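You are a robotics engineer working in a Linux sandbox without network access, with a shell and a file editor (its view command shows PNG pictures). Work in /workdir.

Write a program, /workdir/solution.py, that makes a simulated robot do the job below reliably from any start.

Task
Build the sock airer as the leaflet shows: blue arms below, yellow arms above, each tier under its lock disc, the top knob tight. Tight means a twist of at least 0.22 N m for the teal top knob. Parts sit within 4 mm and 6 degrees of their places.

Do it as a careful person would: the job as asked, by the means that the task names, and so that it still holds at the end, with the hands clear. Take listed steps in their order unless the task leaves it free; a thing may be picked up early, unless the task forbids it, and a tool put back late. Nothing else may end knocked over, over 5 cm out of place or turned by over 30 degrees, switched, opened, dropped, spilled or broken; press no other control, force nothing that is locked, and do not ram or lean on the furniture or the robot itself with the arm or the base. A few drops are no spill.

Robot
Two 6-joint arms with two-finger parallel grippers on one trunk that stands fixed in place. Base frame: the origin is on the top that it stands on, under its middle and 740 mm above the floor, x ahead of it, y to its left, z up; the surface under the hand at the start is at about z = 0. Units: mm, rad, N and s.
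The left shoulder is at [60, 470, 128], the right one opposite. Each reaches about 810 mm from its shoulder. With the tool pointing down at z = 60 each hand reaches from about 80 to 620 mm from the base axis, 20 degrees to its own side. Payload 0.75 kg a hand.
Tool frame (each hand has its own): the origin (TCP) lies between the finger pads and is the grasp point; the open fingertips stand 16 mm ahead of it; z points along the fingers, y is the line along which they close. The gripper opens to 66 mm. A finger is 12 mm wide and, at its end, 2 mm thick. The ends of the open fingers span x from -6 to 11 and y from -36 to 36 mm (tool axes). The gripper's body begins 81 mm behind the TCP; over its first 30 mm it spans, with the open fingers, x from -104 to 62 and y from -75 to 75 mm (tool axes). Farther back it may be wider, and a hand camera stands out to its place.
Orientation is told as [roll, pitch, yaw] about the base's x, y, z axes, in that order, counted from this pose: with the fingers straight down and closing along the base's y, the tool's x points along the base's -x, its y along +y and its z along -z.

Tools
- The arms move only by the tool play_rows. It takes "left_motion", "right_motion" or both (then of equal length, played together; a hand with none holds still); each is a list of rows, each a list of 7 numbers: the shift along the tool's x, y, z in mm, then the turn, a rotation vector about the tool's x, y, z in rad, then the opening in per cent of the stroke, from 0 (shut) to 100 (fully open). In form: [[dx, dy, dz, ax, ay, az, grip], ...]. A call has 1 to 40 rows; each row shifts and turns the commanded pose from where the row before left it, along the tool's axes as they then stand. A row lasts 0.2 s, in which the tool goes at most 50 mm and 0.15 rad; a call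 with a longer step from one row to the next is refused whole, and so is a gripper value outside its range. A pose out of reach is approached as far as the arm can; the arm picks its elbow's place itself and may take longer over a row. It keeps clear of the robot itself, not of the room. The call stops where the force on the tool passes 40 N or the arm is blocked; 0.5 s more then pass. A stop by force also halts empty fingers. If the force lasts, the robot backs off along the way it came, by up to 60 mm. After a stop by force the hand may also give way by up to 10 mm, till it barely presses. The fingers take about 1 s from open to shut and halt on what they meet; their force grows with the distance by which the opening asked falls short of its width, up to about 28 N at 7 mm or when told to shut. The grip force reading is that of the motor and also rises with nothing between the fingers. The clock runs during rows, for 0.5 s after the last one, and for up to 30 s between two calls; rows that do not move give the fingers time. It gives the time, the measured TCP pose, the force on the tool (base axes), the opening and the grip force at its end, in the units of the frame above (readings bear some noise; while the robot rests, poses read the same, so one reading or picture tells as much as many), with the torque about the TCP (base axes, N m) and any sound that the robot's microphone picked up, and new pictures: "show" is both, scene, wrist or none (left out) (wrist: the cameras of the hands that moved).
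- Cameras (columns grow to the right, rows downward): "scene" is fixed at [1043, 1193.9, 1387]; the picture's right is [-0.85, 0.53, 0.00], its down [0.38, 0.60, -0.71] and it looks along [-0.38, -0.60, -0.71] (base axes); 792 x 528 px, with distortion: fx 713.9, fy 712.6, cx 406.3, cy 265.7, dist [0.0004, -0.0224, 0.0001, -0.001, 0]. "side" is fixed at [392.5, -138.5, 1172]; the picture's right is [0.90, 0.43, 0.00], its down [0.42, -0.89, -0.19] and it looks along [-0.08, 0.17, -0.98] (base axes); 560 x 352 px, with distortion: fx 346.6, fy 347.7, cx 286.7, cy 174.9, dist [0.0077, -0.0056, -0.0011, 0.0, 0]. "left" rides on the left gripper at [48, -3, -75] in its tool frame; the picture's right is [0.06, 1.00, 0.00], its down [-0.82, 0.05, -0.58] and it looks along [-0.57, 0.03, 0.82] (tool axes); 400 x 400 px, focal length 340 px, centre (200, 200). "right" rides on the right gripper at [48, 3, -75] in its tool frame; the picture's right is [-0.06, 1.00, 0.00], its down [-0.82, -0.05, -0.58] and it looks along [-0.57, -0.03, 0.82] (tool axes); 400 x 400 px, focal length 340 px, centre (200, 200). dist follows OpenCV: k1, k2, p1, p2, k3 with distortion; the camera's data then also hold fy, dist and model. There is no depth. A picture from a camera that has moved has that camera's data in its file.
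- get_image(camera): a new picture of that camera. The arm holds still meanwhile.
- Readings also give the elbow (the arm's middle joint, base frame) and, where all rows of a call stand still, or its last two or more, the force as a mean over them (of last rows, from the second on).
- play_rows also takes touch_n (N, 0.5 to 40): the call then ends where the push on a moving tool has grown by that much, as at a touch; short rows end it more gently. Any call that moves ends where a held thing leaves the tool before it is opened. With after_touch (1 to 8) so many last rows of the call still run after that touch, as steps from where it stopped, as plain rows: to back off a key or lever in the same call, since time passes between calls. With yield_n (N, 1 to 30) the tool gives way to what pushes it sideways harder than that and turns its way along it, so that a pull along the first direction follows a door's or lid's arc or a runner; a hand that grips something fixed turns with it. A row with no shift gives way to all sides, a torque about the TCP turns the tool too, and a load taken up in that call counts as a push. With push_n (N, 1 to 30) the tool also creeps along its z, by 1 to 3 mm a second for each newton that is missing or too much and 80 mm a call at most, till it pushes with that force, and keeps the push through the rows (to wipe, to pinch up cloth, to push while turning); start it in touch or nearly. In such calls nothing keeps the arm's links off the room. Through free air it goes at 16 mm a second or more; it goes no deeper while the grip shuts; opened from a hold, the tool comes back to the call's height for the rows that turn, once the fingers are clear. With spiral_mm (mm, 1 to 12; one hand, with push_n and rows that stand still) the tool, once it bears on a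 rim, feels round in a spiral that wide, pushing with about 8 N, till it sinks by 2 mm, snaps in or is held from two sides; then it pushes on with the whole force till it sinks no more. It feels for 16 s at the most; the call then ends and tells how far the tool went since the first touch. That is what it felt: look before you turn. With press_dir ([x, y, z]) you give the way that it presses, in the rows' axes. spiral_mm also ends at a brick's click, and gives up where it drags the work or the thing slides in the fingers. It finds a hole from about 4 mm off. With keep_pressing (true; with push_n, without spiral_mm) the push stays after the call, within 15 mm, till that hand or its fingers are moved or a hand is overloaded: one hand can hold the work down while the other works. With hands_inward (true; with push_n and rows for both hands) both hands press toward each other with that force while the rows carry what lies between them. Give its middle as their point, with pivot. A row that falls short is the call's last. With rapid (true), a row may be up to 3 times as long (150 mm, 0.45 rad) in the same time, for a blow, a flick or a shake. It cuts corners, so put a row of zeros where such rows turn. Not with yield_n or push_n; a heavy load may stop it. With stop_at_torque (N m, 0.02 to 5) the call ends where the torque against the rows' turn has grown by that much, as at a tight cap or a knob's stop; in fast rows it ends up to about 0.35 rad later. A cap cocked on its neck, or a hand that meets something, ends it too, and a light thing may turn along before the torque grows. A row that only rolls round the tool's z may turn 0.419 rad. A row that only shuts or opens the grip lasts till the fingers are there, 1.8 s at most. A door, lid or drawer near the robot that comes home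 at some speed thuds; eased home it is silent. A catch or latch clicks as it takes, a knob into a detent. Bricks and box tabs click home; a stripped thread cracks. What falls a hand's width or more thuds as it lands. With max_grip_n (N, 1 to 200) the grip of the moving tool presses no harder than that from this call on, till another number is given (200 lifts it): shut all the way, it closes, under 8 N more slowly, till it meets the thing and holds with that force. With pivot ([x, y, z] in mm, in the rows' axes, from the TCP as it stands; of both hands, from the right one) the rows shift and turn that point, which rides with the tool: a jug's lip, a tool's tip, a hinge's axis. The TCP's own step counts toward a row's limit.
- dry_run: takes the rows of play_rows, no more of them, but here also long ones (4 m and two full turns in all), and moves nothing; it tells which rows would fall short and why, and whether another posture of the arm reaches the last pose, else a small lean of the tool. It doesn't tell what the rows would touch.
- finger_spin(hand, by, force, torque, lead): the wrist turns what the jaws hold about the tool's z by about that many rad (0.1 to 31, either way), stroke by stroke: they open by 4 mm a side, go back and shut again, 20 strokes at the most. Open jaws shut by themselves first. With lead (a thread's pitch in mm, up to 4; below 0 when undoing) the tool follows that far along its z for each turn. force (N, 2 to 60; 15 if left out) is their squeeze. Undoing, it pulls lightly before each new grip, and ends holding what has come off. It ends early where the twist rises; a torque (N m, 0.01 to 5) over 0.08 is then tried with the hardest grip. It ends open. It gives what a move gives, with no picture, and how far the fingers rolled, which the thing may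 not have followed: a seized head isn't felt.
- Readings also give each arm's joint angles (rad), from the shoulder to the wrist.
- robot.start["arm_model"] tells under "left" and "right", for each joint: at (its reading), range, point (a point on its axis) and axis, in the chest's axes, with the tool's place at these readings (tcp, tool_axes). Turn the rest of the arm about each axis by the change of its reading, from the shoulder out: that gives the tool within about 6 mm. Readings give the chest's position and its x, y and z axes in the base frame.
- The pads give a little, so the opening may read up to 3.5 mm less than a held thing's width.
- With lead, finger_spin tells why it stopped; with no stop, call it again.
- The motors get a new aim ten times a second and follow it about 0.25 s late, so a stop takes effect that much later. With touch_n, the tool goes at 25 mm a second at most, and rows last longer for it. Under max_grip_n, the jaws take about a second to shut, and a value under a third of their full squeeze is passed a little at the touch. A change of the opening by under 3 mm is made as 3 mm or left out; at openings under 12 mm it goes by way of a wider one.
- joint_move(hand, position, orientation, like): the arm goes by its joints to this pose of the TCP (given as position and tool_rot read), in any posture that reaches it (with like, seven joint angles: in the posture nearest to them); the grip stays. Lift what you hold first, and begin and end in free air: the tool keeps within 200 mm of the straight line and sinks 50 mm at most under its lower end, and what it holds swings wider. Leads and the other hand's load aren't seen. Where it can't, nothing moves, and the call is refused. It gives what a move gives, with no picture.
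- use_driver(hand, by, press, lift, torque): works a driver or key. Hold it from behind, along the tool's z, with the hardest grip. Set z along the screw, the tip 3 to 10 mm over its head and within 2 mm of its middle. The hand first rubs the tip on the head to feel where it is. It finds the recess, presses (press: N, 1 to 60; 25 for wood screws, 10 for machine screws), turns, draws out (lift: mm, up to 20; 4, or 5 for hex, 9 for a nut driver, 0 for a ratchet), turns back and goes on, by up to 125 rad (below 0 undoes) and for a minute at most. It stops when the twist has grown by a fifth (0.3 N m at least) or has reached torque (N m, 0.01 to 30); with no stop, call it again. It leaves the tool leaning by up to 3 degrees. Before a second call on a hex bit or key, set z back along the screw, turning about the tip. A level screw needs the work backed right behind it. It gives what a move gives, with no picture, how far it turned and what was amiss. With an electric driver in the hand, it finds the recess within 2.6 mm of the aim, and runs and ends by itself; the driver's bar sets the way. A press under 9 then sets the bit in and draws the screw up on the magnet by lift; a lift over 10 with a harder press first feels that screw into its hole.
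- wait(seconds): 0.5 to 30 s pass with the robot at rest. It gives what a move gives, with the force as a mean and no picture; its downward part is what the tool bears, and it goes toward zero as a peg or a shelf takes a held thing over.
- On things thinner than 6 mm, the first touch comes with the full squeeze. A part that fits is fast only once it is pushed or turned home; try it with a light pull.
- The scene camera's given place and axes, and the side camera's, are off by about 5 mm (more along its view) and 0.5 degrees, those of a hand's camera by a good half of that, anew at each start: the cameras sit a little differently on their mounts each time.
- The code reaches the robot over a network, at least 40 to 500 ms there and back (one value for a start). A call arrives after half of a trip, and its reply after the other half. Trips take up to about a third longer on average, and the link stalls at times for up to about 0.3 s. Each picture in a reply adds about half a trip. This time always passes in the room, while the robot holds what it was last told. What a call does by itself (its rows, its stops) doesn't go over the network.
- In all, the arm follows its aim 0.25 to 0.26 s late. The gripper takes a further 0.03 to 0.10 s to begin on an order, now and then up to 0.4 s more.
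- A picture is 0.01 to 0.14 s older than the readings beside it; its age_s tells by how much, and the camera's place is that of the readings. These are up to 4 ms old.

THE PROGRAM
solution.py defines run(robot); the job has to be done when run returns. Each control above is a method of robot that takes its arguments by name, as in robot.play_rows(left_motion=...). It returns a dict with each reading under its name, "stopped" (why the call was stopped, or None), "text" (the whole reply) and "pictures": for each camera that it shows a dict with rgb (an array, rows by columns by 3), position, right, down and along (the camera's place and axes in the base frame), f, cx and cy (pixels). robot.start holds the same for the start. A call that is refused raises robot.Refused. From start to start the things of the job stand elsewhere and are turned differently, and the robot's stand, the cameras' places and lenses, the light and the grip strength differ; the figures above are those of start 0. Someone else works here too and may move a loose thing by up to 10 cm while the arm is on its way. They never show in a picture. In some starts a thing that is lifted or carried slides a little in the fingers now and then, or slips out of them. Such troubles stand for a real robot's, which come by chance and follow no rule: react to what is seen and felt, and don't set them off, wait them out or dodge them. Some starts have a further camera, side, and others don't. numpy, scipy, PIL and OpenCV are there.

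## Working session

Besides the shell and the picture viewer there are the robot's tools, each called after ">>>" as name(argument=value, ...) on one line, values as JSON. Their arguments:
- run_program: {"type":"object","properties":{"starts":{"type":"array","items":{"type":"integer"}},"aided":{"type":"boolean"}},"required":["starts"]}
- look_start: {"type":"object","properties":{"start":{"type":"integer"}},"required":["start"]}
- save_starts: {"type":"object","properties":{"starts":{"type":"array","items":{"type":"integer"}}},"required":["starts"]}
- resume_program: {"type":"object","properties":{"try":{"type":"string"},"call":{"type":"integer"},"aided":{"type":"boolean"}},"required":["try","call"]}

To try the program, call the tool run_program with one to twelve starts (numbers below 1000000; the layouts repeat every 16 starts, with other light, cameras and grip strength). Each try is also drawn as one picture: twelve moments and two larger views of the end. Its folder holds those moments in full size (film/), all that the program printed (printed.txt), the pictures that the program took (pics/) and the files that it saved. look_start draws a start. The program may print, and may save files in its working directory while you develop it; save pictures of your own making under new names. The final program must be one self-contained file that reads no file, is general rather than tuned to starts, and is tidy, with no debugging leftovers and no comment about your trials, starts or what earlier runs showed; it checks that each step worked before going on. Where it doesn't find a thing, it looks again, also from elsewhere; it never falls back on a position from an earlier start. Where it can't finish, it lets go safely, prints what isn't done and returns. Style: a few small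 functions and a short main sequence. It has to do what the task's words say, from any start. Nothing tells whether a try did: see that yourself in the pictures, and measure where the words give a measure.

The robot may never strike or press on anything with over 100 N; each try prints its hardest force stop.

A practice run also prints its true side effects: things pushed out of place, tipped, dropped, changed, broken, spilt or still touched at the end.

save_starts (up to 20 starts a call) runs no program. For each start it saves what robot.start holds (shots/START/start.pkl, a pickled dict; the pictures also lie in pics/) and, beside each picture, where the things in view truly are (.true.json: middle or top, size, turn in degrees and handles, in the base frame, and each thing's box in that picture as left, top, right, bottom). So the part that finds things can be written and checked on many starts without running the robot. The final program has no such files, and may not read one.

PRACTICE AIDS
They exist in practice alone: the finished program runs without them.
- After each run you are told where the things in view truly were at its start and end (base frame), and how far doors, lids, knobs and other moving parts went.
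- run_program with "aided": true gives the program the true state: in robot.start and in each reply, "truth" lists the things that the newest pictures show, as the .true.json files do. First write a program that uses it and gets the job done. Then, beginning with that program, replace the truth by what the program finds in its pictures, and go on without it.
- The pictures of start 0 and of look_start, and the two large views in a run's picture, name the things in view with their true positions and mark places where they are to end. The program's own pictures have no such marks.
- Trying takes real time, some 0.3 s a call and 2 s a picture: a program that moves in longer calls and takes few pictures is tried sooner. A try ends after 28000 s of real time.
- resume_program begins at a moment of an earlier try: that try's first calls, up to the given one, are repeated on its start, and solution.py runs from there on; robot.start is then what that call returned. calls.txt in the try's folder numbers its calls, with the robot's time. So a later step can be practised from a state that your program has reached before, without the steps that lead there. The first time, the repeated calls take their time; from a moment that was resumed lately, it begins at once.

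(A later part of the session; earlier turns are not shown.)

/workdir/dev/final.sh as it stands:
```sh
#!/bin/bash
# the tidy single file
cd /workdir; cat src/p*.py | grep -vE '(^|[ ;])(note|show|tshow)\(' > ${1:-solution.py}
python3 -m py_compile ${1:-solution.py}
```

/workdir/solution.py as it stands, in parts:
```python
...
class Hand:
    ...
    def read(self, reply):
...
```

```bash
cd /workdir && tail -62 runs/035_start53/notes.txt | cut -c1-120 | awk 'NR%2==0'
```

```text
[758] stroke 747.7571364401771 False [-1.    0.54  0.79] [-3.7  3.8 -0.3] [-0.07 -0.08  0.14] 32.7
[766] stroke 883.3544043519926 False [-0.39 -0.72  0.1 ] [-1.9  6.  -0.1] [ 0.02 -0.11  0.1 ] 32.7
[774] stroke 1019.1742003957828 False [-1.12 -0.16  0.42] [-2.2  4.2  0.9] [-0.16 -0.19  0.07] 32.7
[782] stroke 1155.0478955334304 False [ 0.88  0.13 -0.48] [-3.2  4.  -0.9] [-0.22 -0.04  0.12] 32.7
[790] stroke 1290.1921191262597 False [-0.49 -0.37 -1.19] [-3.   5.   0.9] [-0.01  0.12  0.07] 32.7
[798] stroke 1426.174975773976 False [-0.62 -0.15 -1.55] [-2.6  5.7  0.2] [ 0.01 -0.07  0.06] 32.7
[806] stroke 1561.5659660504068 False [-0.53  0.42 -1.63] [-3.   5.   0.4] [0.   0.11 0.12] 32.7
[814] stroke 1697.2348210297293 False [-1.26  0.15 -2.5 ] [-1.7  3.4  0.1] [-0.01 -0.12  0.09] 32.7
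[822] stroke 1832.8749433444073 False [ 0.57 -0.85 -3.55] [-2.8  4.7  0.1] [-0.07 -0.14  0.08] 32.7
[830] stroke 1968.2309487370248 False [-1.01 -0.81 -2.36] [-2.9  5.1 -0.5] [0.   0.11 0.07] 32.7
[838] stroke 2104.2459373638844 False [-0.44  0.22 -2.62] [-2.3  4.1  0.5] [-0.15 -0.21  0.13] 32.7
[846]    >> ['stopped in row 13 (left hand): the torque grew by the amount asked; the commanded pose is now the measured
[847]    wring -20.173240905406182 -0.006666666666666668 0 [ 0.39  0.21 -2.08] [ 3.  -5.5  2.4] 32.7
[849]    wring -21.785805960085643 0.10333333333333335 0 [ 0.26  0.41 -2.02] [-2.2  3.8 -0.9] 32.7
[851]    wring -23.691156629721704 0.16666666666666666 2 [ 0.43  0.33 -1.99] [-3.2  3.5 -0.3] 32.7
[853]    wring -25.886576441316485 0.19666666666666668 4 [ 0.7   0.22 -1.9 ] [-2.8  4.6 -0.3] 32.7
[855]    wring -27.79123243661363 0.21000000000000005 6 [ 0.38 -0.44 -2.25] [-2.6  5.1  0.5] 32.7
[857]    wring -30.073001804679006 0.21000000000000005 8 [ 0.26 -0.84 -2.22] [-3.   4.6  0.1] 32.7
[859]    wring -32.383359420849935 0.16333333333333333 10 [ 0.59 -0.73 -2.24] [-3.9  5.   0.1] 32.4
[861]    wring -34.68563142897618 0.08666666666666667 10 [ 0.61  0.06 -2.34] [-2.4  5.   0.4] 31.8
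[865] stroke 2230.87409214219 True [ 1.27 -0.63 -2.14] [ 1.  -1.4  4.7] [ 0.19  0.08 -0.04] 32.4
[867]    wring 29.789113492179066 -0.043333333333333335 10 [-0.28  0.97 -1.84] [-0.5  0.6 -0.1] 32.4
[869]    wring 28.388699697959968 0.06166666666666665 10 [-0.03  0.73 -1.91] [-1.3  2.6  0. ] 32.4
[871]    wring 26.53444808350956 0.15833333333333333 11 [ 0.14  1.53 -1.89] [-1.1  1.1 -0.7] 32.4
[873]    wring 24.941401306682128 0.215 13 [ 0.46  1.44 -1.99] [-1.6  1.1 -0.1] 32.4
[875]    wring 22.978691956000702 0.2783333333333333 15 [ 0.99  1.69 -1.88] [-1.7  0.7 -1. ] 32.4
[877]    wring 21.47068464825019 0.315 17 [ 1.04  1.46 -1.92] [-1.9  3.1  0.5] 32.4
[879]    wring 19.454276458573275 0.37166666666666665 19 [ 1.18  1.53 -2.11] [-2.3  1.9  1.6] 32.4
[884] see left knob(0.83,71,0.3mm,0.1d)
[884] CHECKPOINT
[886] cpu 4.588699560999999
```

```bash
cd /workdir && bash dev/final.sh && wc -l solution.py && grep -nE 'note|show\(|DBG|truth|pickle|open\(|start [0-9]|trial' solution.py; python3 -m pyflakes solution.py 2>&1 | head; awk 'length>150' solution.py | wc -l; python3 - <<'EOF'
import ast,re
s=open('/workdir/solution.py').read(); t=ast.parse(s)
names=[n.name for n in ast.walk(t) if isinstance(n,(ast.FunctionDef,ast.ClassDef))]+[x.id for n in t.body if isinstance(n,ast.Assign) for tg in n.targets for x in ast.walk(tg) if isinstance(x,ast.Name)]
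print('unused',[n for n in set(names) if len(re.findall(r'\b'+n+r'\b',s))<2])
print('longest',sorted([(n.end_lineno-n.lineno,n.name) for n in ast.walk(t) if isinstance(n,ast.FunctionDef)])[-6:])
EOF
```

```text
1774 solution.py
python3.13: No module named pyflakes
2
unused ['run']
longest [(22, 'insert'), (24, 'scan'), (24, 'see'), (32, 'best_rest'), (35, 'route'), (35, 'screw')]
```

```bash
cd /workdir && cat > dev/undef.py <<'EOF'
import dis,builtins,types,sys
src=open(sys.argv[1]).read(); code=compile(src,'s','exec'); g={}; exec(code,g)
def walk(c):
    for i in dis.get_instructions(c):
        if i.opname in('LOAD_GLOBAL',) and i.argval not in g and not hasattr(builtins,i.argval): print('undefined',i.argval,c.co_name)
    for k in c.co_consts:
        if isinstance(k,types.CodeType): walk(k)
walk(code); print('checked')
EOF
python3 dev/undef.py solution.py; awk 'length>150 {print FNR": "length}' solution.py
```

```text
checked
1306: 172
1533: 152
```

>>> run_program(starts=[60,61,62,63,64,65,66,67,68,69,70,71])

```text
start 60: the program ran to its end; ended at 1860 s after 833 calls; force stops 0; side effects: none; picture: runs/036_start60/film.png
truly, at the start (base frame, mm): airer foot middle [198.0, -8.0, 31.0], turned 77.0 degrees; teal drip dish middle [23.0, -256.0, 15.0], turned 92.0 degrees; long airer pole middle [106.0, 208.0, 111.0], turned 112.0 degrees; white hub middle [353.0, -86.0, 12.0], turned -86.0 degrees; long blue arm middle [427.0, -307.0, 33.0], turned 86.0 degrees; long blue arm middle [383.0, -304.0, 33.0], turned 86.0 degrees; long blue arm middle [339.0, -301.0, 33.0], turned 86.0 degrees; long blue arm middle [295.0, -298.0, 33.0], turned 86.0 degrees; long blue arm middle [251.0, -295.0, 33.0], turned 86.0 degrees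; long blue arm middle [208.0, -292.0, 33.0], turned 86.0 degrees; grey lock disc middle [282.0, 149.0, 5.0], turned -92.0 degrees; short airer pole middle [80.0, 272.0, 88.0], turned 112.0 degrees; white hub middle [401.0, 102.0, 12.0], turned -145.0 degrees; short yellow arm middle [417.0, 259.0, 33.0], turned 86.0 degrees; short yellow arm middle [373.0, 262.0, 33.0], turned 86.0 degrees; short yellow arm middle [329.0, 265.0, 33.0], turned 86.0 degrees
truly, at the end (base frame, mm): airer foot middle [182.0, 48.0, 31.0], turned 89.0 degrees; teal drip dish middle [182.0, 47.0, 37.0], turned -74.0 degrees; long airer pole middle [182.0, 48.0, 129.0], turned 25.0 degrees; white hub middle [182.0, 48.0, 161.0], turned -155.0 degrees; long blue arm middle [175.0, -37.0, 156.0], turned -95.0 degrees; long blue arm middle [105.0, 12.0, 156.0], turned -155.0 degrees; long blue arm middle [251.0, -1.0, 156.0], turned -35.0 degrees; long blue arm middle [113.0, 96.0, 156.0], turned 145.0 degrees; long blue arm middle [259.0, 83.0, 156.0], turned 25.0 degrees; long blue arm middle [190.0, 132.0, 156.0], turned 85.0 degrees; grey lock disc middle [183.0, 48.0, 190.0], turned -179.0 degrees; short airer pole middle [182.0, 48.0, 267.0], turned 146.0 degrees; white hub middle [182.0, 48.0, 292.0], turned 145.0 degrees; short yellow arm middle [126.0, 22.0, 289.0], turned -155.0 degrees; short yellow arm middle [233.0, 12.0, 289.0], turned -35.0 degrees; short yellow arm middle [176.0, -14.0, 289.0], turned -95.0 degrees
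Trouble: the knob is not where it was
The airer is built and its knob is tight.

start 61: the program ran to its end; ended at 2138 s after 944 calls; force stops 0; side effects: none; picture: runs/036_start61/film.png
truly, at the start (base frame, mm): airer foot middle [216.0, 84.0, 31.0], turned 89.0 degrees; teal drip dish middle [56.0, -196.0, 15.0], turned 94.0 degrees; long airer pole middle [3.0, 232.0, 111.0], turned 103.0 degrees; white hub middle [334.0, -153.0, 12.0], turned -94.0 degrees; long blue arm middle [445.0, -285.0, 33.0], turned 92.0 degrees; long blue arm middle [401.0, -287.0, 33.0], turned 92.0 degrees; long blue arm middle [357.0, -288.0, 33.0], turned 92.0 degrees; long blue arm middle [313.0, -290.0, 33.0], turned 92.0 degrees; long blue arm middle [269.0, -291.0, 33.0], turned 92.0 degrees; long blue arm middle [225.0, -293.0, 33.0], turned 92.0 degrees; grey lock disc middle [229.0, -67.0, 5.0], turned 9.0 degrees; short airer pole middle [-13.0, 301.0, 88.0], turned 103.0 degrees; white hub middle [387.0, -13.0, 12.0], turned 58.0 degrees; short yellow arm middle [388.0, 234.0, 33.0], turned 86.0 degrees; short yellow arm middle [344.0, 237.0, 33.0], turned 86.0 degrees; short yellow arm middle [300.0, 240.0, 33.0], turned 86.0 degrees
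truly, at the end (base frame, mm): airer foot middle [175.0, 22.0, 31.0], turned 92.0 degrees; teal drip dish middle [174.0, 22.0, 37.0], turned -42.0 degrees; long airer pole middle [175.0, 22.0, 129.0], turned 28.0 degrees; white hub middle [175.0, 22.0, 292.0], turned 87.0 degrees; long blue arm middle [172.0, -62.0, 156.0], turned -92.0 degrees; long blue arm middle [100.0, -17.0, 156.0], turned -152.0 degrees; long blue arm middle [246.0, -23.0, 156.0], turned -32.0 degrees; long blue arm middle [104.0, 68.0, 156.0], turned 147.0 degrees; long blue arm middle [250.0, 61.0, 156.0], turned 28.0 degrees; long blue arm middle [179.0, 107.0, 156.0], turned 88.0 degrees; grey lock disc middle [176.0, 23.0, 191.0], turned 27.0 degrees; short airer pole middle [175.0, 22.0, 267.0], turned 148.0 degrees; white hub middle [175.0, 22.0, 161.0], turned 88.0 degrees; short yellow arm middle [119.0, -6.0, 290.0], turned -153.0 degrees; short yellow arm middle [227.0, -12.0, 290.0], turned -33.0 degrees; short yellow arm middle [172.0, -40.0, 290.0], turned -93.0 degrees
Trouble: the lock disc is not where it was
The airer is built and its knob is tight.

start 62: the program ran to its end; ended at 4394 s after 1297 calls; force stops 3, the hardest at 45 N; side effects: sa pole2 on the floor; sa hub2 on the floor; sa short3 on the floor; sa short6 on the floor; sa short2 is still touched; picture: runs/036_start62/film.png
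truly, at the start (base frame, mm): airer foot middle [220.0, -50.0, 31.0], turned 90.0 degrees; teal drip dish middle [34.0, -264.0, 15.0], turned -90.0 degrees; long airer pole middle [41.0, 182.0, 111.0], turned 113.0 degrees; white hub middle [367.0, -127.0, 12.0], turned 178.0 degrees; long blue arm middle [435.0, -268.0, 33.0], turned 102.0 degrees; long blue arm middle [392.0, -277.0, 33.0], turned 102.0 degrees; long blue arm middle [349.0, -286.0, 33.0], turned 102.0 degrees; long blue arm middle [306.0, -294.0, 33.0], turned 102.0 degrees; long blue arm middle [263.0, -303.0, 33.0], turned 102.0 degrees; long blue arm middle [220.0, -312.0, 33.0], turned 102.0 degrees; grey lock disc middle [241.0, 100.0, 5.0], turned -126.0 degrees; short airer pole middle [13.0, 246.0, 88.0], turned 113.0 degrees; white hub middle [453.0, 6.0, 12.0], turned -159.0 degrees; short yellow arm middle [348.0, 198.0, 33.0], turned 59.0 degrees; short yellow arm middle [310.0, 221.0, 33.0], turned 59.0 degrees; short yellow arm middle [272.0, 243.0, 33.0], turned 59.0 degrees
truly, at the end (base frame, mm): airer foot middle [157.0, -12.0, 31.0], turned 90.0 degrees; teal drip dish middle [156.0, -12.0, 37.0], turned 14.0 degrees; long airer pole middle [157.0, -12.0, 129.0], turned 26.0 degrees; white hub middle [157.0, -12.0, 161.0], turned -39.0 degrees; long blue arm middle [143.0, -95.0, 156.0], turned -99.0 degrees; long blue arm middle [77.0, -41.0, 156.0], turned -159.0 degrees; long blue arm middle [222.0, -66.0, 156.0], turned -39.0 degrees; long blue arm middle [91.0, 42.0, 156.0], turned 140.0 degrees; long blue arm middle [236.0, 18.0, 156.0], turned 21.0 degrees; long blue arm middle [170.0, 72.0, 156.0], turned 81.0 degrees; grey lock disc middle [157.0, -11.0,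 191.0], turned -17.0 degrees; short airer pole middle [987.0, 306.0, -717.0], turned 63.0 degrees; white hub middle [1026.0, 273.0, -710.0], turned -132.0 degrees; short yellow arm middle [348.0, 199.0, 33.0], turned 59.0 degrees; short yellow arm middle [330.0, 423.0, 294.0], turned 144.0 degrees; short yellow arm middle [659.0, 137.0, -735.0], turned -29.0 degrees
Trouble: the hub is not where it was
Trouble: the left hand met something
Trouble: the left hand met something
Trouble: the left hand met something
Trouble: the fingers do not get to the yellow arm
Trouble: cannot find the yellow arm
Trouble: cannot find the yellow arm
Trouble: the yellow arm is not where it was
Trouble: cannot find the yellow arm
Trouble: cannot find the yellow arm
Not finished: gave up on the yellow arm. Still to be fitted: lock disc, knob, yellow arm, yellow arm, yellow arm, yellow arm.

start 63: the program ran to its end; ended at 2052 s after 882 calls; force stops 0; side effects: none; picture: runs/036_start63/film.png
truly, at the start (base frame, mm): airer foot middle [184.0, 75.0, 31.0], turned 93.0 degrees; teal drip dish middle [62.0, -250.0, 15.0], turned 86.0 degrees; long airer pole middle [-2.0, 226.0, 111.0], turned 97.0 degrees; white hub middle [309.0, -110.0, 12.0], turned -90.0 degrees; long blue arm middle [454.0, -289.0, 33.0], turned 90.0 degrees; long blue arm middle [410.0, -289.0, 33.0], turned 90.0 degrees; long blue arm middle [366.0, -290.0, 33.0], turned 90.0 degrees; long blue arm middle [322.0, -290.0, 33.0], turned 90.0 degrees; long blue arm middle [278.0, -290.0, 33.0], turned 90.0 degrees; long blue arm middle [234.0, -291.0, 33.0], turned 90.0 degrees; grey lock disc middle [409.0, 196.0, 5.0], turned -140.0 degrees; short airer pole middle [-10.0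, 295.0, 88.0], turned 97.0 degrees; white hub middle [356.0, 83.0, 12.0], turned -85.0 degrees; short yellow arm middle [453.0, 358.0, 33.0], turned 87.0 degrees; short yellow arm middle [409.0, 360.0, 33.0], turned 87.0 degrees; short yellow arm middle [365.0, 362.0, 33.0], turned 87.0 degrees
truly, at the end (base frame, mm): airer foot middle [179.0, 52.0, 31.0], turned 91.0 degrees; teal drip dish middle [179.0, 52.0, 37.0], turned -67.0 degrees; long airer pole middle [178.0, 52.0, 129.0], turned 28.0 degrees; white hub middle [178.0, 51.0, 292.0], turned -32.0 degrees; long blue arm middle [176.0, -33.0, 156.0], turned -92.0 degrees; long blue arm middle [104.0, 11.0, 156.0], turned -152.0 degrees; long blue arm middle [250.0, 7.0, 156.0], turned -32.0 degrees; long blue arm middle [106.0, 96.0, 156.0], turned 148.0 degrees; long blue arm middle [253.0, 92.0, 156.0], turned 28.0 degrees; long blue arm middle [181.0, 136.0, 156.0], turned 88.0 degrees; grey lock disc middle [177.0, 51.0, 321.0], turned -89.0 degrees; short airer pole middle [178.0, 51.0, 267.0], turned 149.0 degrees; white hub middle [178.0, 51.0, 161.0], turned -92.0 degrees; short yellow arm middle [180.0, 113.0, 289.0], turned 88.0 degrees; short yellow arm middle [125.0, 84.0, 289.0], turned 148.0 degrees; short yellow arm middle [233.0, 80.0, 289.0], turned 28.0 degrees
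Trouble: cannot see the foot well
The airer is built and its knob is tight.

start 64: the program ran to its end; ended at 2279 s after 947 calls; force stops 0; side effects: none; picture: runs/036_start64/film.png
truly, at the start (base frame, mm): airer foot middle [220.0, 150.0, 31.0], turned 90.0 degrees; teal drip dish middle [47.0, -190.0, 15.0], turned -97.0 degrees; long airer pole middle [8.0, 246.0, 111.0], turned 113.0 degrees; white hub middle [310.0, -6.0, 12.0], turned 55.0 degrees; long blue arm middle [416.0, -188.0, 33.0], turned 84.0 degrees; long blue arm middle [373.0, -183.0, 33.0], turned 84.0 degrees; long blue arm middle [329.0, -179.0, 33.0], turned 84.0 degrees; long blue arm middle [285.0, -174.0, 33.0], turned 84.0 degrees; long blue arm middle [242.0, -169.0, 33.0], turned 84.0 degrees; long blue arm middle [198.0, -164.0, 33.0], turned 84.0 degrees; grey lock disc middle [147.0, 331.0, 5.0], turned -111.0 degrees; short airer pole middle [-20.0, 311.0, 88.0], turned 113.0 degrees; white hub middle [455.0, 133.0, 12.0], turned -144.0 degrees; short yellow arm middle [431.0, 411.0, 33.0], turned 88.0 degrees; short yellow arm middle [388.0, 413.0, 33.0], turned 88.0 degrees; short yellow arm middle [344.0, 415.0, 33.0], turned 88.0 degrees
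truly, at the end (base frame, mm): airer foot middle [166.0, 52.0, 31.0], turned 91.0 degrees; teal drip dish middle [166.0, 52.0, 37.0], turned 128.0 degrees; long airer pole middle [166.0, 52.0, 129.0], turned 148.0 degrees; white hub middle [165.0, 52.0, 161.0], turned 88.0 degrees; long blue arm middle [162.0, -33.0, 156.0], turned -92.0 degrees; long blue arm middle [90.0, 13.0, 156.0], turned -152.0 degrees; long blue arm middle [237.0, 7.0, 156.0], turned -32.0 degrees; long blue arm middle [93.0, 97.0, 156.0], turned 148.0 degrees; long blue arm middle [240.0, 92.0, 156.0], turned 28.0 degrees; long blue arm middle [168.0, 137.0, 156.0], turned 88.0 degrees; grey lock disc middle [166.0, 51.0, 190.0], turned 92.0 degrees; short airer pole middle [166.0, 52.0, 267.0], turned -151.0 degrees; white hub middle [166.0, 52.0, 292.0], turned -91.0 degrees; short yellow arm middle [167.0, 114.0, 289.0], turned 89.0 degrees; short yellow arm middle [113.0, 84.0, 289.0], turned 149.0 degrees; short yellow arm middle [220.0, 82.0, 289.0], turned 29.0 degrees
Trouble: the blue arm has slipped out
Trouble: the blue arm has slipped out
Trouble: the blue arm is not where it was
Trouble: the blue arm has slipped out
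The airer is built and its knob is tight.

start 65: the program ran to its end; ended at 2399 s after 958 calls; force stops 0; side effects: none; picture: runs/036_start65/film.png
truly, at the start (base frame, mm): airer foot middle [179.0, 46.0, 31.0], turned 78.0 degrees; teal drip dish middle [19.0, -203.0, 15.0], turned 94.0 degrees; long airer pole middle [6.0, 212.0, 111.0], turned 58.0 degrees; white hub middle [396.0, 1.0, 12.0], turned 166.0 degrees; long blue arm middle [416.0, -313.0, 33.0], turned 82.0 degrees; long blue arm middle [373.0, -307.0, 33.0], turned 82.0 degrees; long blue arm middle [329.0, -301.0, 33.0], turned 82.0 degrees; long blue arm middle [285.0, -295.0, 33.0], turned 82.0 degrees; long blue arm middle [242.0, -289.0, 33.0], turned 82.0 degrees; long blue arm middle [198.0, -283.0, 33.0], turned 82.0 degrees; grey lock disc middle [157.0, 233.0, 5.0], turned 23.0 degrees; short airer pole middle [43.0, 272.0, 88.0], turned 58.0 degrees; white hub middle [385.0, 109.0, 12.0], turned 62.0 degrees; short yellow arm middle [446.0, 337.0, 33.0], turned 92.0 degrees; short yellow arm middle [402.0, 335.0, 33.0], turned 92.0 degrees; short yellow arm middle [358.0, 334.0, 33.0], turned 92.0 degrees
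truly, at the end (base frame, mm): airer foot middle [179.0, 46.0, 31.0], turned 78.0 degrees; teal drip dish middle [178.0, 46.0, 37.0], turned -174.0 degrees; long airer pole middle [179.0, 46.0, 129.0], turned 73.0 degrees; white hub middle [179.0, 46.0, 292.0], turned 128.0 degrees; long blue arm middle [154.0, -35.0, 156.0], turned -107.0 degrees; long blue arm middle [96.0, 27.0, 156.0], turned -167.0 degrees; long blue arm middle [261.0, 65.0, 156.0], turned 13.0 degrees; long blue arm middle [121.0, 108.0, 156.0], turned 133.0 degrees; long blue arm middle [204.0, 127.0, 156.0], turned 73.0 degrees; long blue arm middle [236.0, -16.0, 156.0], turned -47.0 degrees; grey lock disc middle [179.0, 46.0, 191.0], turned 115.0 degrees; short airer pole middle [179.0, 46.0, 267.0], turned -51.0 degrees; white hub middle [179.0, 46.0, 161.0], turned -107.0 degrees; short yellow arm middle [202.0, 103.0, 290.0], turned 68.0 degrees; short yellow arm middle [240.0, 55.0, 290.0], turned 8.0 degrees; short yellow arm middle [117.0, 37.0, 290.0], turned -172.0 degrees
Trouble: the hub has slipped out
Trouble: the hub has slipped out
Trouble: the short pole cannot be fitted as it is held
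Trouble: the yellow arm has slipped out
Trouble: the yellow arm has slipped out
The airer is built and its knob is tight.

start 66: the program ran to its end; ended at 1696 s after 801 calls; force stops 0; side effects: none; picture: runs/036_start66/film.png
truly, at the start (base frame, mm): airer foot middle [176.0, 24.0, 31.0], turned 177.0 degrees; teal drip dish middle [81.0, -254.0, 15.0], turned 86.0 degrees; long airer pole middle [79.0, 231.0, 111.0], turned 106.0 degrees; white hub middle [452.0, -123.0, 12.0], turned -20.0 degrees; long blue arm middle [467.0, -346.0, 33.0], turned 82.0 degrees; long blue arm middle [424.0, -340.0, 33.0], turned 82.0 degrees; long blue arm middle [380.0, -335.0, 33.0], turned 82.0 degrees; long blue arm middle [337.0, -329.0, 33.0], turned 82.0 degrees; long blue arm middle [293.0, -323.0, 33.0], turned 82.0 degrees; long blue arm middle [249.0, -317.0, 33.0], turned 82.0 degrees; grey lock disc middle [264.0, -171.0, 5.0], turned 141.0 degrees; short airer pole middle [59.0, 298.0, 88.0], turned 106.0 degrees; white hub middle [490.0, 13.0, 12.0], turned 8.0 degrees; short yellow arm middle [437.0, 361.0, 33.0], turned 117.0 degrees; short yellow arm middle [398.0, 341.0, 33.0], turned 117.0 degrees; short yellow arm middle [358.0, 321.0, 33.0], turned 117.0 degrees
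truly, at the end (base frame, mm): airer foot middle [176.0, 24.0, 31.0], turned 177.0 degrees; teal drip dish middle [176.0, 24.0, 37.0], turned -157.0 degrees; long airer pole middle [176.0, 24.0, 129.0], turned 114.0 degrees; white hub middle [176.0, 24.0, 292.0], turned -6.0 degrees; long blue arm middle [124.0, -43.0, 156.0], turned -128.0 degrees; long blue arm middle [208.0, -55.0, 156.0], turned -68.0 degrees; long blue arm middle [92.0, 36.0, 156.0], turned 172.0 degrees; long blue arm middle [260.0, 12.0, 156.0], turned -8.0 degrees; long blue arm middle [145.0, 102.0, 156.0], turned 112.0 degrees; long blue arm middle [228.0, 90.0, 156.0], turned 52.0 degrees; grey lock disc middle [177.0, 24.0, 191.0], turned 114.0 degrees; short airer pole middle [176.0, 24.0, 267.0], turned -126.0 degrees; white hub middle [176.0, 24.0, 161.0], turned -8.0 degrees; short yellow arm middle [151.0, 80.0, 290.0], turned 114.0 degrees; short yellow arm middle [201.0, -33.0, 289.0], turned -66.0 degrees; short yellow arm middle [238.0, 17.0, 290.0], turned -6.0 degrees
The airer is built and its knob is tight.

start 67: the program ran to its end; ended at 2260 s after 874 calls; force stops 0; side effects: none; picture: runs/036_start67/film.png
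truly, at the start (base frame, mm): airer foot middle [222.0, 1.0, 31.0], turned 180.0 degrees; teal drip dish middle [-1.0, -184.0, 15.0], turned 82.0 degrees; long airer pole middle [-16.0, 110.0, 111.0], turned 75.0 degrees; white hub middle [375.0, -45.0, 12.0], turned 153.0 degrees; long blue arm middle [380.0, -209.0, 33.0], turned 112.0 degrees; long blue arm middle [339.0, -225.0, 33.0], turned 112.0 degrees; long blue arm middle [299.0, -242.0, 33.0], turned 112.0 degrees; long blue arm middle [258.0, -258.0, 33.0], turned 112.0 degrees; long blue arm middle [217.0, -274.0, 33.0], turned 112.0 degrees; long blue arm middle [176.0, -291.0, 33.0], turned 112.0 degrees; grey lock disc middle [365.0, 53.0, 5.0], turned 77.0 degrees; short airer pole middle [2.0, 178.0, 88.0], turned 75.0 degrees; white hub middle [378.0, 150.0, 12.0], turned 62.0 degrees; short yellow arm middle [318.0, 358.0, 33.0], turned 107.0 degrees; short yellow arm middle [276.0, 345.0, 33.0], turned 107.0 degrees; short yellow arm middle [233.0, 333.0, 33.0], turned 107.0 degrees
truly, at the end (base frame, mm): airer foot middle [222.0, 1.0, 31.0], turned 180.0 degrees; teal drip dish middle [222.0, 1.0, 37.0], turned -23.0 degrees; long airer pole middle [222.0, 1.0, 129.0], turned -177.0 degrees; white hub middle [222.0, 2.0, 161.0], turned -116.0 degrees; long blue arm middle [138.0, -4.0, 156.0], turned -176.0 degrees; long blue arm middle [175.0, 72.0, 156.0], turned 124.0 degrees; long blue arm middle [259.0, 78.0, 156.0], turned 64.0 degrees; long blue arm middle [307.0, 8.0, 156.0], turned 4.0 degrees; long blue arm middle [270.0, -69.0, 156.0], turned -56.0 degrees; long blue arm middle [185.0, -75.0, 156.0], turned -116.0 degrees; grey lock disc middle [222.0, 2.0, 190.0], turned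 62.0 degrees; short airer pole middle [222.0, 0.0, 267.0], turned -177.0 degrees; white hub middle [222.0, -1.0, 293.0], turned 3.0 degrees; short yellow arm middle [154.0, 136.0, 5.0], turned -12.0 degrees; short yellow arm middle [276.0, 345.0, 33.0], turned 107.0 degrees; short yellow arm middle [234.0, 333.0, 33.0], turned 107.0 degrees
Trouble: the yellow arm does not go in
Trouble: the yellow arm cannot be fitted as it is held
Trouble: the fingers missed the yellow arm
Trouble: no way to move the yellow arm
Trouble: no way to move the yellow arm
Trouble: no way to move the yellow arm
Trouble: no way to move the yellow arm
Trouble: no way to move the yellow arm
Trouble: no way to move the yellow arm
Trouble: no way to move the yellow arm
Not finished: gave up on the yellow arm. Still to be fitted: lock disc, knob, yellow arm, yellow arm, yellow arm, yellow arm.

start 68: the program ran to its end; ended at 2006 s after 840 calls; force stops 0; side effects: none; picture: runs/036_start68/film.png
truly, at the start (base frame, mm): airer foot middle [252.0, -30.0, 31.0], turned -97.0 degrees; teal drip dish middle [-34.0, -266.0, 15.0], turned 16.0 degrees; long airer pole middle [-25.0, 230.0, 111.0], turned 56.0 degrees; white hub middle [427.0, -36.0, 12.0], turned 179.0 degrees; long blue arm middle [438.0, -234.0, 33.0], turned 108.0 degrees; long blue arm middle [396.0, -247.0, 33.0], turned 108.0 degrees; long blue arm middle [354.0, -261.0, 33.0], turned 108.0 degrees; long blue arm middle [312.0, -275.0, 33.0], turned 108.0 degrees; long blue arm middle [271.0, -288.0, 33.0], turned 108.0 degrees; long blue arm middle [229.0, -302.0, 33.0], turned 108.0 degrees; grey lock disc middle [248.0, 134.0, 5.0], turned 118.0 degrees; short airer pole middle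 [15.0, 288.0, 88.0], turned 56.0 degrees; white hub middle [419.0, 151.0, 12.0], turned 116.0 degrees; short yellow arm middle [373.0, 397.0, 33.0], turned 108.0 degrees; short yellow arm middle [331.0, 383.0, 33.0], turned 108.0 degrees; short yellow arm middle [289.0, 369.0, 33.0], turned 108.0 degrees
truly, at the end (base frame, mm): airer foot middle [182.0, 46.0, 31.0], turned -87.0 degrees; teal drip dish middle [182.0, 46.0, 37.0], turned 125.0 degrees; long airer pole middle [182.0, 46.0, 129.0], turned 89.0 degrees; white hub middle [183.0, 46.0, 292.0], turned 149.0 degrees; long blue arm middle [180.0, -38.0, 156.0], turned -92.0 degrees; long blue arm middle [108.0, 6.0, 156.0], turned -152.0 degrees; long blue arm middle [255.0, 2.0, 156.0], turned -31.0 degrees; long blue arm middle [257.0, 86.0, 156.0], turned 28.0 degrees; long blue arm middle [185.0, 131.0, 156.0], turned 88.0 degrees; long blue arm middle [110.0, 90.0, 156.0], turned 148.0 degrees; grey lock disc middle [182.0, 46.0, 191.0], turned -156.0 degrees; short airer pole middle [183.0, 46.0, 267.0], turned -30.0 degrees; white hub middle [182.0, 46.0, 161.0], turned 88.0 degrees; short yellow arm middle [129.0, 78.0, 290.0], turned 149.0 degrees; short yellow arm middle [182.0, -16.0, 290.0], turned -90.0 degrees; short yellow arm middle [237.0, 77.0, 289.0], turned 29.0 degrees
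Trouble: the dish is not where it was
The airer is built and its knob is tight.

start 69: the program ran to its end; ended at 1898 s after 890 calls; force stops 0; side effects: none; picture: runs/036_start69/film.png
truly, at the start (base frame, mm): airer foot middle [233.0, 62.0, 31.0], turned 92.0 degrees; teal drip dish middle [38.0, -234.0, 15.0], turned 69.0 degrees; long airer pole middle [75.0, 166.0, 111.0], turned 118.0 degrees; white hub middle [410.0, -62.0, 12.0], turned -19.0 degrees; long blue arm middle [450.0, -263.0, 33.0], turned 88.0 degrees; long blue arm middle [406.0, -261.0, 33.0], turned 88.0 degrees; long blue arm middle [362.0, -259.0, 33.0], turned 88.0 degrees; long blue arm middle [318.0, -258.0, 33.0], turned 88.0 degrees; long blue arm middle [274.0, -256.0, 33.0], turned 88.0 degrees; long blue arm middle [230.0, -254.0, 33.0], turned 88.0 degrees; grey lock disc middle [388.0, 123.0, 5.0], turned 36.0 degrees; short airer pole middle [42.0, 228.0, 88.0], turned 118.0 degrees; white hub middle [221.0, -91.0, 12.0], turned 108.0 degrees; short yellow arm middle [439.0, 336.0, 33.0], turned 81.0 degrees; short yellow arm middle [396.0, 343.0, 33.0], turned 81.0 degrees; short yellow arm middle [352.0, 349.0, 33.0], turned 81.0 degrees
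truly, at the end (base frame, mm): airer foot middle [178.0, 51.0, 31.0], turned 88.0 degrees; teal drip dish middle [178.0, 50.0, 37.0], turned -98.0 degrees; long airer pole middle [178.0, 51.0, 129.0], turned 25.0 degrees; white hub middle [178.0, 50.0, 292.0], turned 23.0 degrees; long blue arm middle [171.0, -34.0, 156.0], turned -94.0 degrees; long blue arm middle [101.0, 14.0, 155.0], turned -154.0 degrees; long blue arm middle [247.0, 3.0, 155.0], turned -34.0 degrees; long blue arm middle [108.0, 98.0, 155.0], turned 146.0 degrees; long blue arm middle [254.0, 87.0, 156.0], turned 26.0 degrees; long blue arm middle [184.0, 135.0, 156.0], turned 86.0 degrees; grey lock disc middle [178.0, 50.0, 321.0], turned -76.0 degrees; short airer pole middle [178.0, 50.0, 267.0], turned 26.0 degrees; white hub middle [178.0, 51.0, 161.0], turned -34.0 degrees; short yellow arm middle [185.0, 112.0, 289.0], turned 84.0 degrees; short yellow arm middle [128.0, 87.0, 289.0], turned 144.0 degrees; short yellow arm middle [235.0, 75.0, 289.0], turned 24.0 degrees
The airer is built and its knob is tight.

start 70: the program ran to its end; ended at 1960 s after 788 calls; force stops 0; side effects: none; picture: runs/036_start70/film.png
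truly, at the start (base frame, mm): airer foot middle [247.0, 58.0, 31.0], turned -81.0 degrees; teal drip dish middle [-19.0, -225.0, 15.0], turned 113.0 degrees; long airer pole middle [14.0, 248.0, 111.0], turned 114.0 degrees; white hub middle [339.0, -107.0, 12.0], turned 152.0 degrees; long blue arm middle [374.0, -287.0, 33.0], turned 80.0 degrees; long blue arm middle [331.0, -280.0, 33.0], turned 80.0 degrees; long blue arm middle [287.0, -272.0, 33.0], turned 80.0 degrees; long blue arm middle [244.0, -265.0, 33.0], turned 80.0 degrees; long blue arm middle [201.0, -257.0, 33.0], turned 80.0 degrees; long blue arm middle [157.0, -250.0, 33.0], turned 80.0 degrees; grey lock disc middle [414.0, 10.0, 5.0], turned -53.0 degrees; short airer pole middle [-14.0, 312.0, 88.0], turned 114.0 degrees; white hub middle [160.0, 247.0, 12.0], turned -88.0 degrees; short yellow arm middle [403.0, 366.0, 33.0], turned 96.0 degrees; short yellow arm middle [359.0, 362.0, 33.0], turned 96.0 degrees; short yellow arm middle [315.0, 357.0, 33.0], turned 96.0 degrees
truly, at the end (base frame, mm): airer foot middle [174.0, 53.0, 31.0], turned -91.0 degrees; teal drip dish middle [174.0, 52.0, 37.0], turned -53.0 degrees; long airer pole middle [174.0, 53.0, 129.0], turned 144.0 degrees; white hub middle [173.0, 52.0, 292.0], turned 144.0 degrees; long blue arm middle [164.0, -32.0, 156.0], turned -97.0 degrees; long blue arm middle [96.0, 19.0, 156.0], turned -157.0 degrees; long blue arm middle [106.0, 103.0, 156.0], turned 143.0 degrees; long blue arm middle [252.0, 85.0, 156.0], turned 23.0 degrees; long blue arm middle [184.0, 137.0, 156.0], turned 83.0 degrees; long blue arm middle [241.0, 1.0, 156.0], turned -37.0 degrees; grey lock disc middle [173.0, 53.0, 321.0],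 turned -77.0 degrees; short airer pole middle [173.0, 52.0, 267.0], turned -156.0 degrees; white hub middle [174.0, 52.0, 161.0], turned 143.0 degrees; short yellow arm middle [123.0, 89.0, 289.0], turned 144.0 degrees; short yellow arm middle [230.0, 78.0, 289.0], turned 24.0 degrees; short yellow arm middle [116.0, 27.0, 289.0], turned -156.0 degrees
Trouble: the hub is not where it was
The airer is built and its knob is tight.

start 71: the program ran to its end; ended at 1751 s after 846 calls; force stops 0; side effects: none; picture: runs/036_start71/film.png
truly, at the start (base frame, mm): airer foot middle [220.0, 50.0, 31.0], turned 90.0 degrees; teal drip dish middle [49.0, -245.0, 15.0], turned 94.0 degrees; long airer pole middle [107.0, 235.0, 111.0], turned 100.0 degrees; white hub middle [436.0, -52.0, 12.0], turned -97.0 degrees; long blue arm middle [439.0, -248.0, 33.0], turned 88.0 degrees; long blue arm middle [395.0, -247.0, 33.0], turned 88.0 degrees; long blue arm middle [351.0, -245.0, 33.0], turned 88.0 degrees; long blue arm middle [307.0, -244.0, 33.0], turned 88.0 degrees; long blue arm middle [263.0, -242.0, 33.0], turned 88.0 degrees; long blue arm middle [219.0, -241.0, 33.0], turned 88.0 degrees; grey lock disc middle [388.0, 81.0, 5.0], turned -57.0 degrees; short airer pole middle [95.0, 304.0, 88.0], turned 100.0 degrees; white hub middle [354.0, -100.0, 12.0], turned 174.0 degrees; short yellow arm middle [410.0, 329.0, 33.0], turned 66.0 degrees; short yellow arm middle [370.0, 346.0, 33.0], turned 66.0 degrees; short yellow arm middle [329.0, 364.0, 33.0], turned 66.0 degrees
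truly, at the end (base frame, mm): airer foot middle [176.0, 46.0, 31.0], turned 90.0 degrees; teal drip dish middle [177.0, 46.0, 37.0], turned -56.0 degrees; long airer pole middle [176.0, 46.0, 129.0], turned 145.0 degrees; white hub middle [176.0, 46.0, 292.0], turned -94.0 degrees; long blue arm middle [169.0, -38.0, 156.0], turned -95.0 degrees; long blue arm middle [100.0, 11.0, 156.0], turned -155.0 degrees; long blue arm middle [245.0, -3.0, 156.0], turned -35.0 degrees; long blue arm middle [107.0, 95.0, 156.0], turned 144.0 degrees; long blue arm middle [254.0, 81.0, 156.0], turned 25.0 degrees; long blue arm middle [185.0, 131.0, 156.0], turned 85.0 degrees; grey lock disc middle [176.0, 47.0, 321.0], turned -111.0 degrees; short airer pole middle [176.0, 46.0, 267.0], turned -32.0 degrees; white hub middle [177.0, 46.0, 161.0], turned -95.0 degrees; short yellow arm middle [180.0, 108.0, 289.0], turned 86.0 degrees; short yellow arm middle [120.0, 19.0, 289.0], turned -154.0 degrees; short yellow arm middle [172.0, -16.0, 289.0], turned -94.0 degrees
The airer is built and its knob is tight.
```

```bash
cd /workdir; ls runs/036_start62 runs/036_start62/film | head -30; ls runs/036_start62/pics/*.png | wc -l; grep -vE 'play_rows$|get_image' runs/036_start62/calls.txt | head -20; sed -n '1,3p' runs/036_start62/calls.txt; cat dev/mont.py
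```

```text
runs/036_start62:
calls.txt
film
film.png
pics
printed.txt
solution.py

runs/036_start62/film:
00_0s.png
01_90s.png
02_173s.png
03_417s.png
04_640s.png
05_984s.png
06_1360s.png
07_1695s.png
08_2091s.png
09_2897s.png
10_3584s.png
11_4394s.png
429
1 1.1 s joint_move
2 2.2 s joint_move
646 1566.1 s joint_move
1 1.1 s joint_move
2 2.2 s joint_move
3 7.2 s play_rows
import sys,cv2,numpy as np,os
def mont(files,out,cols=3,scale=1.0):
    ims=[cv2.imread(f) for f in files]
    ims=[cv2.resize(i,None,fx=scale,fy=scale,interpolation=cv2.INTER_CUBIC if scale>=1 else cv2.INTER_AREA) for i in ims]
    for i,f in zip(ims,files): cv2.putText(i,os.path.basename(f)[:-4],(3,12),0,0.45,(0,255,255),1)
    h=max(i.shape[0] for i in ims); w=max(i.shape[1] for i in ims)
    rows=-(-len(ims)//cols); M=np.zeros((rows*h,min(cols,len(ims))*w,3),np.uint8)
    for k,i in enumerate(ims): M[k//cols*h:k//cols*h+i.shape[0],k%cols*w:k%cols*w+i.shape[1]]=i
    cv2.imwrite(out,M)
if __name__=='__main__': mont(sys.argv[3:],'/workdir/tmp/a.png',int(sys.argv[1]),float(sys.argv[2]))
```

View /workdir/runs/036_start62/film.png

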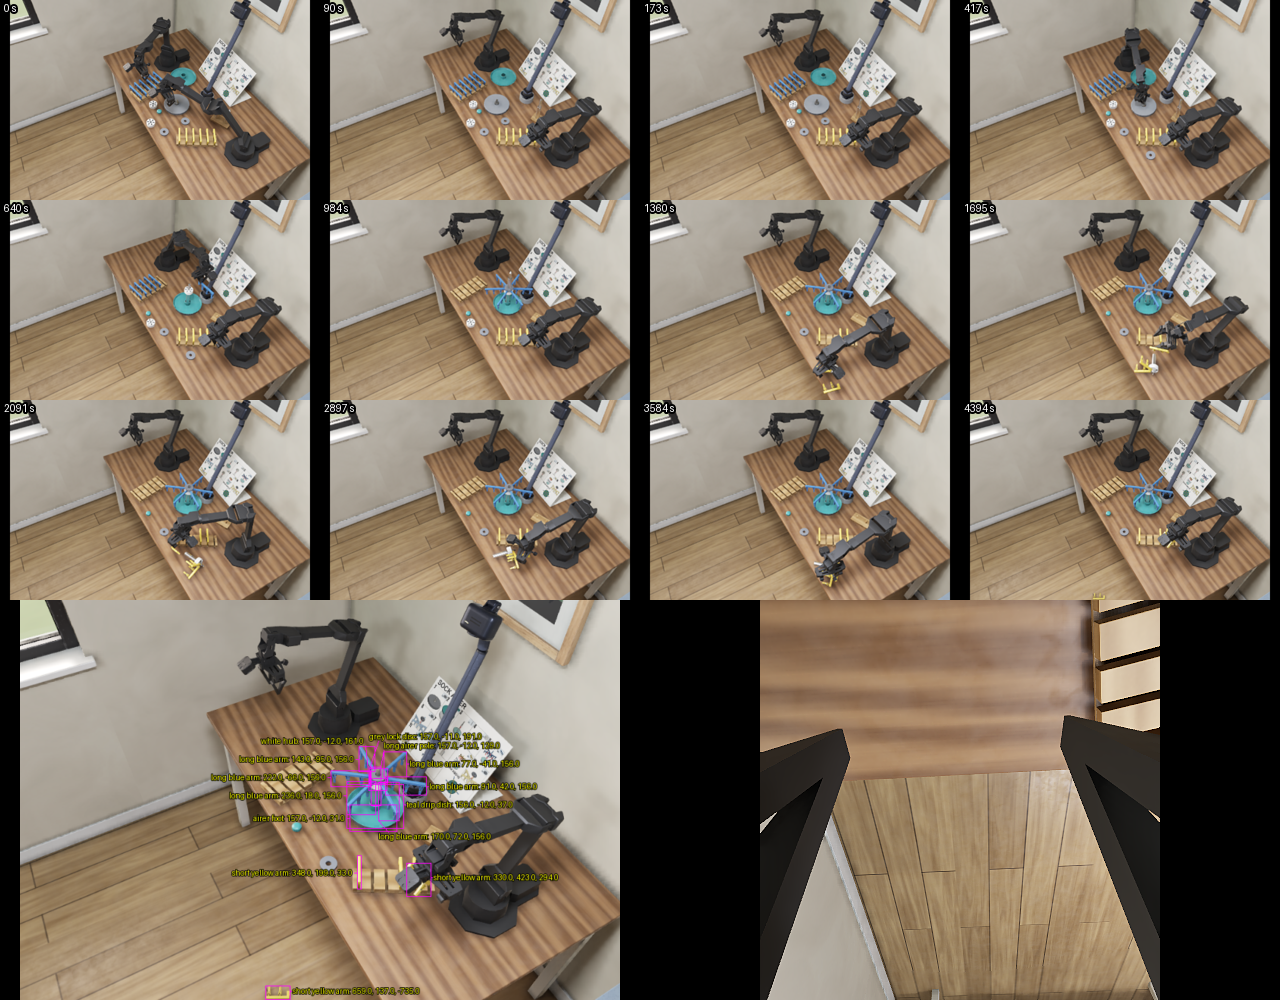

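```bash
cd /workdir && awk '$2>1150 && $2<1420' runs/036_start62/calls.txt | awk '{printf "%s:%s%s ", $1,$2,substr($4,1,1)}' | fold -w 220; echo; ls runs/036_start62/pics/*.png | sed 's/.*\///' | sed -n '112,150p' | tr '\n' ' '; cat runs/036_start62/pics/$(ls runs/036_start62/pics | grep json | sed -n 130p) | cut -c1-400
```

```text
534:1151.5p 535:1151.6g 536:1153.2p 537:1156.2p 538:1156.3g 539:1162.5p 540:1165.9p 541:1167.5p 542:1167.6g 543:1169.7p 544:1171.5p 545:1171.6g 546:1173.1p 547:1174.7p 548:1176.0p 549:1178.0p 550:1178.1g 551:1181.4p 552:
1188.1p 553:1189.7p 554:1189.8g 555:1191.8p 556:1193.2p 557:1194.6p 558:1196.0p 559:1198.5p 560:1201.1p 561:1202.7p 562:1204.3p 563:1206.0p 564:1209.8p 565:1213.7p 566:1217.5p 567:1220.5p 568:1221.7p 569:1221.8g 570:1224
.5p 571:1228.9p 572:1233.5p 573:1235.0p 574:1237.0p 575:1238.5p 576:1240.4p 577:1241.6p 578:1244.6p 579:1247.1p 580:1247.2g 581:1255.1p 582:1255.2g 583:1263.2p 584:1263.3g 585:1272.9p 586:1275.7p 587:1275.8g 588:1284.5p 
589:1284.6g 590:1298.6p 591:1298.7g 592:1310.5p 593:1310.6g 594:1314.1p 595:1314.2g 596:1321.9p 597:1322.0g 598:1327.7p 599:1327.8g 600:1338.5p 601:1338.6g 602:1348.1p 603:1348.2g 604:1360.2p 605:1360.3g 606:1368.9p 607:
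1369.0g 608:1377.5p 609:1377.6g 610:1381.1p 611:1381.2g 612:1397.2p 613:1397.3g 614:1411.2p 615:1411.3g 
1199_left.png 1202_left.png 1204_left.png 1206_left.png 1208_left.png 120_right.png 1212_left.png 1214_left.png 1216_left.png 1219_left.png 1222_left.png 1224_left.png 1227_left.png 1230_left.png 1233_right.png 1236_left.png 1239_right.png 1243_left.png 1246_left.png 1249_left.png 124_right.png 1251_left.png 1253_left.png 1255_left.png 1259_right.png 1264_left.png 1267_right.png 126_right.png 1270_left.png 1272_left.png 1275_left.png 1277_left.png 1281_left.png 1283_left.png 1285_left.png 1288_left.png 1290_left.png 1293_left.png 1295_left.png {"position": [168.3, 682.6, 377.9], "right": [0.9915, -0.1292, 0.0137], "down": [-0.1207, -0.876, 0.4669], "along": [-0.0484, -0.4646, -0.8842], "f": 340.5, "cx": 200.0, "cy": 200.0, "age_s": 0.018}
```

```bash
cd /workdir/runs/036_start62/pics && python3 /workdir/dev/mont.py 3 1.1 535_left.png 538_left.png 550_left.png 554_left.png 569_left.png 580_left.png
```

```text
[ WARN:0@0.009] global loadsave.cpp:275 findDecoder imread_('535_left.png'): can't open/read file: check file path/integrity
[ WARN:0@0.009] global loadsave.cpp:275 findDecoder imread_('538_left.png'): can't open/read file: check file path/integrity
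[ WARN:0@0.009] global loadsave.cpp:275 findDecoder imread_('550_left.png'): can't open/read file: check file path/integrity
[ WARN:0@0.009] global loadsave.cpp:275 findDecoder imread_('554_left.png'): can't open/read file: check file path/integrity
[ WARN:0@0.009] global loadsave.cpp:275 findDecoder imread_('569_left.png'): can't open/read file: check file path/integrity
[ WARN:0@0.009] global loadsave.cpp:275 findDecoder imread_('580_left.png'): can't open/read file: check file path/integrity
Traceback (most recent call last):
  File "/workdir/dev/mont.py", line 10, in <module>
    if __name__=='__main__': mont(sys.argv[3:],'/workdir/tmp/a.png',int(sys.argv[1]),float(sys.argv[2]))
                             ~~~~^^^^^^^^^^^^^^^^^^^^^^^^^^^^^^^^^^^^^^^^^^^^^^^^^^^^^^^^^^^^^^^^^^^^^^^
  File "/workdir/dev/mont.py", line 4, in mont
    ims=[cv2.resize(i,None,fx=scale,fy=scale,interpolation=cv2.INTER_CUBIC if scale>=1 else cv2.INTER_AREA) for i in ims]
         ~~~~~~~~~~^^^^^^^^^^^^^^^^^^^^^^^^^^^^^^^^^^^^^^^^^^^^^^^^^^^^^^^^^^^^^^^^^^^^^^^^^^^^^^^^^^^^^^^^
cv2.error: OpenCV(4.12.0) /io/opencv/modules/imgproc/src/resize.cpp:4208: error: (-215:Assertion failed) !ssize.empty() in function 'resize'
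```

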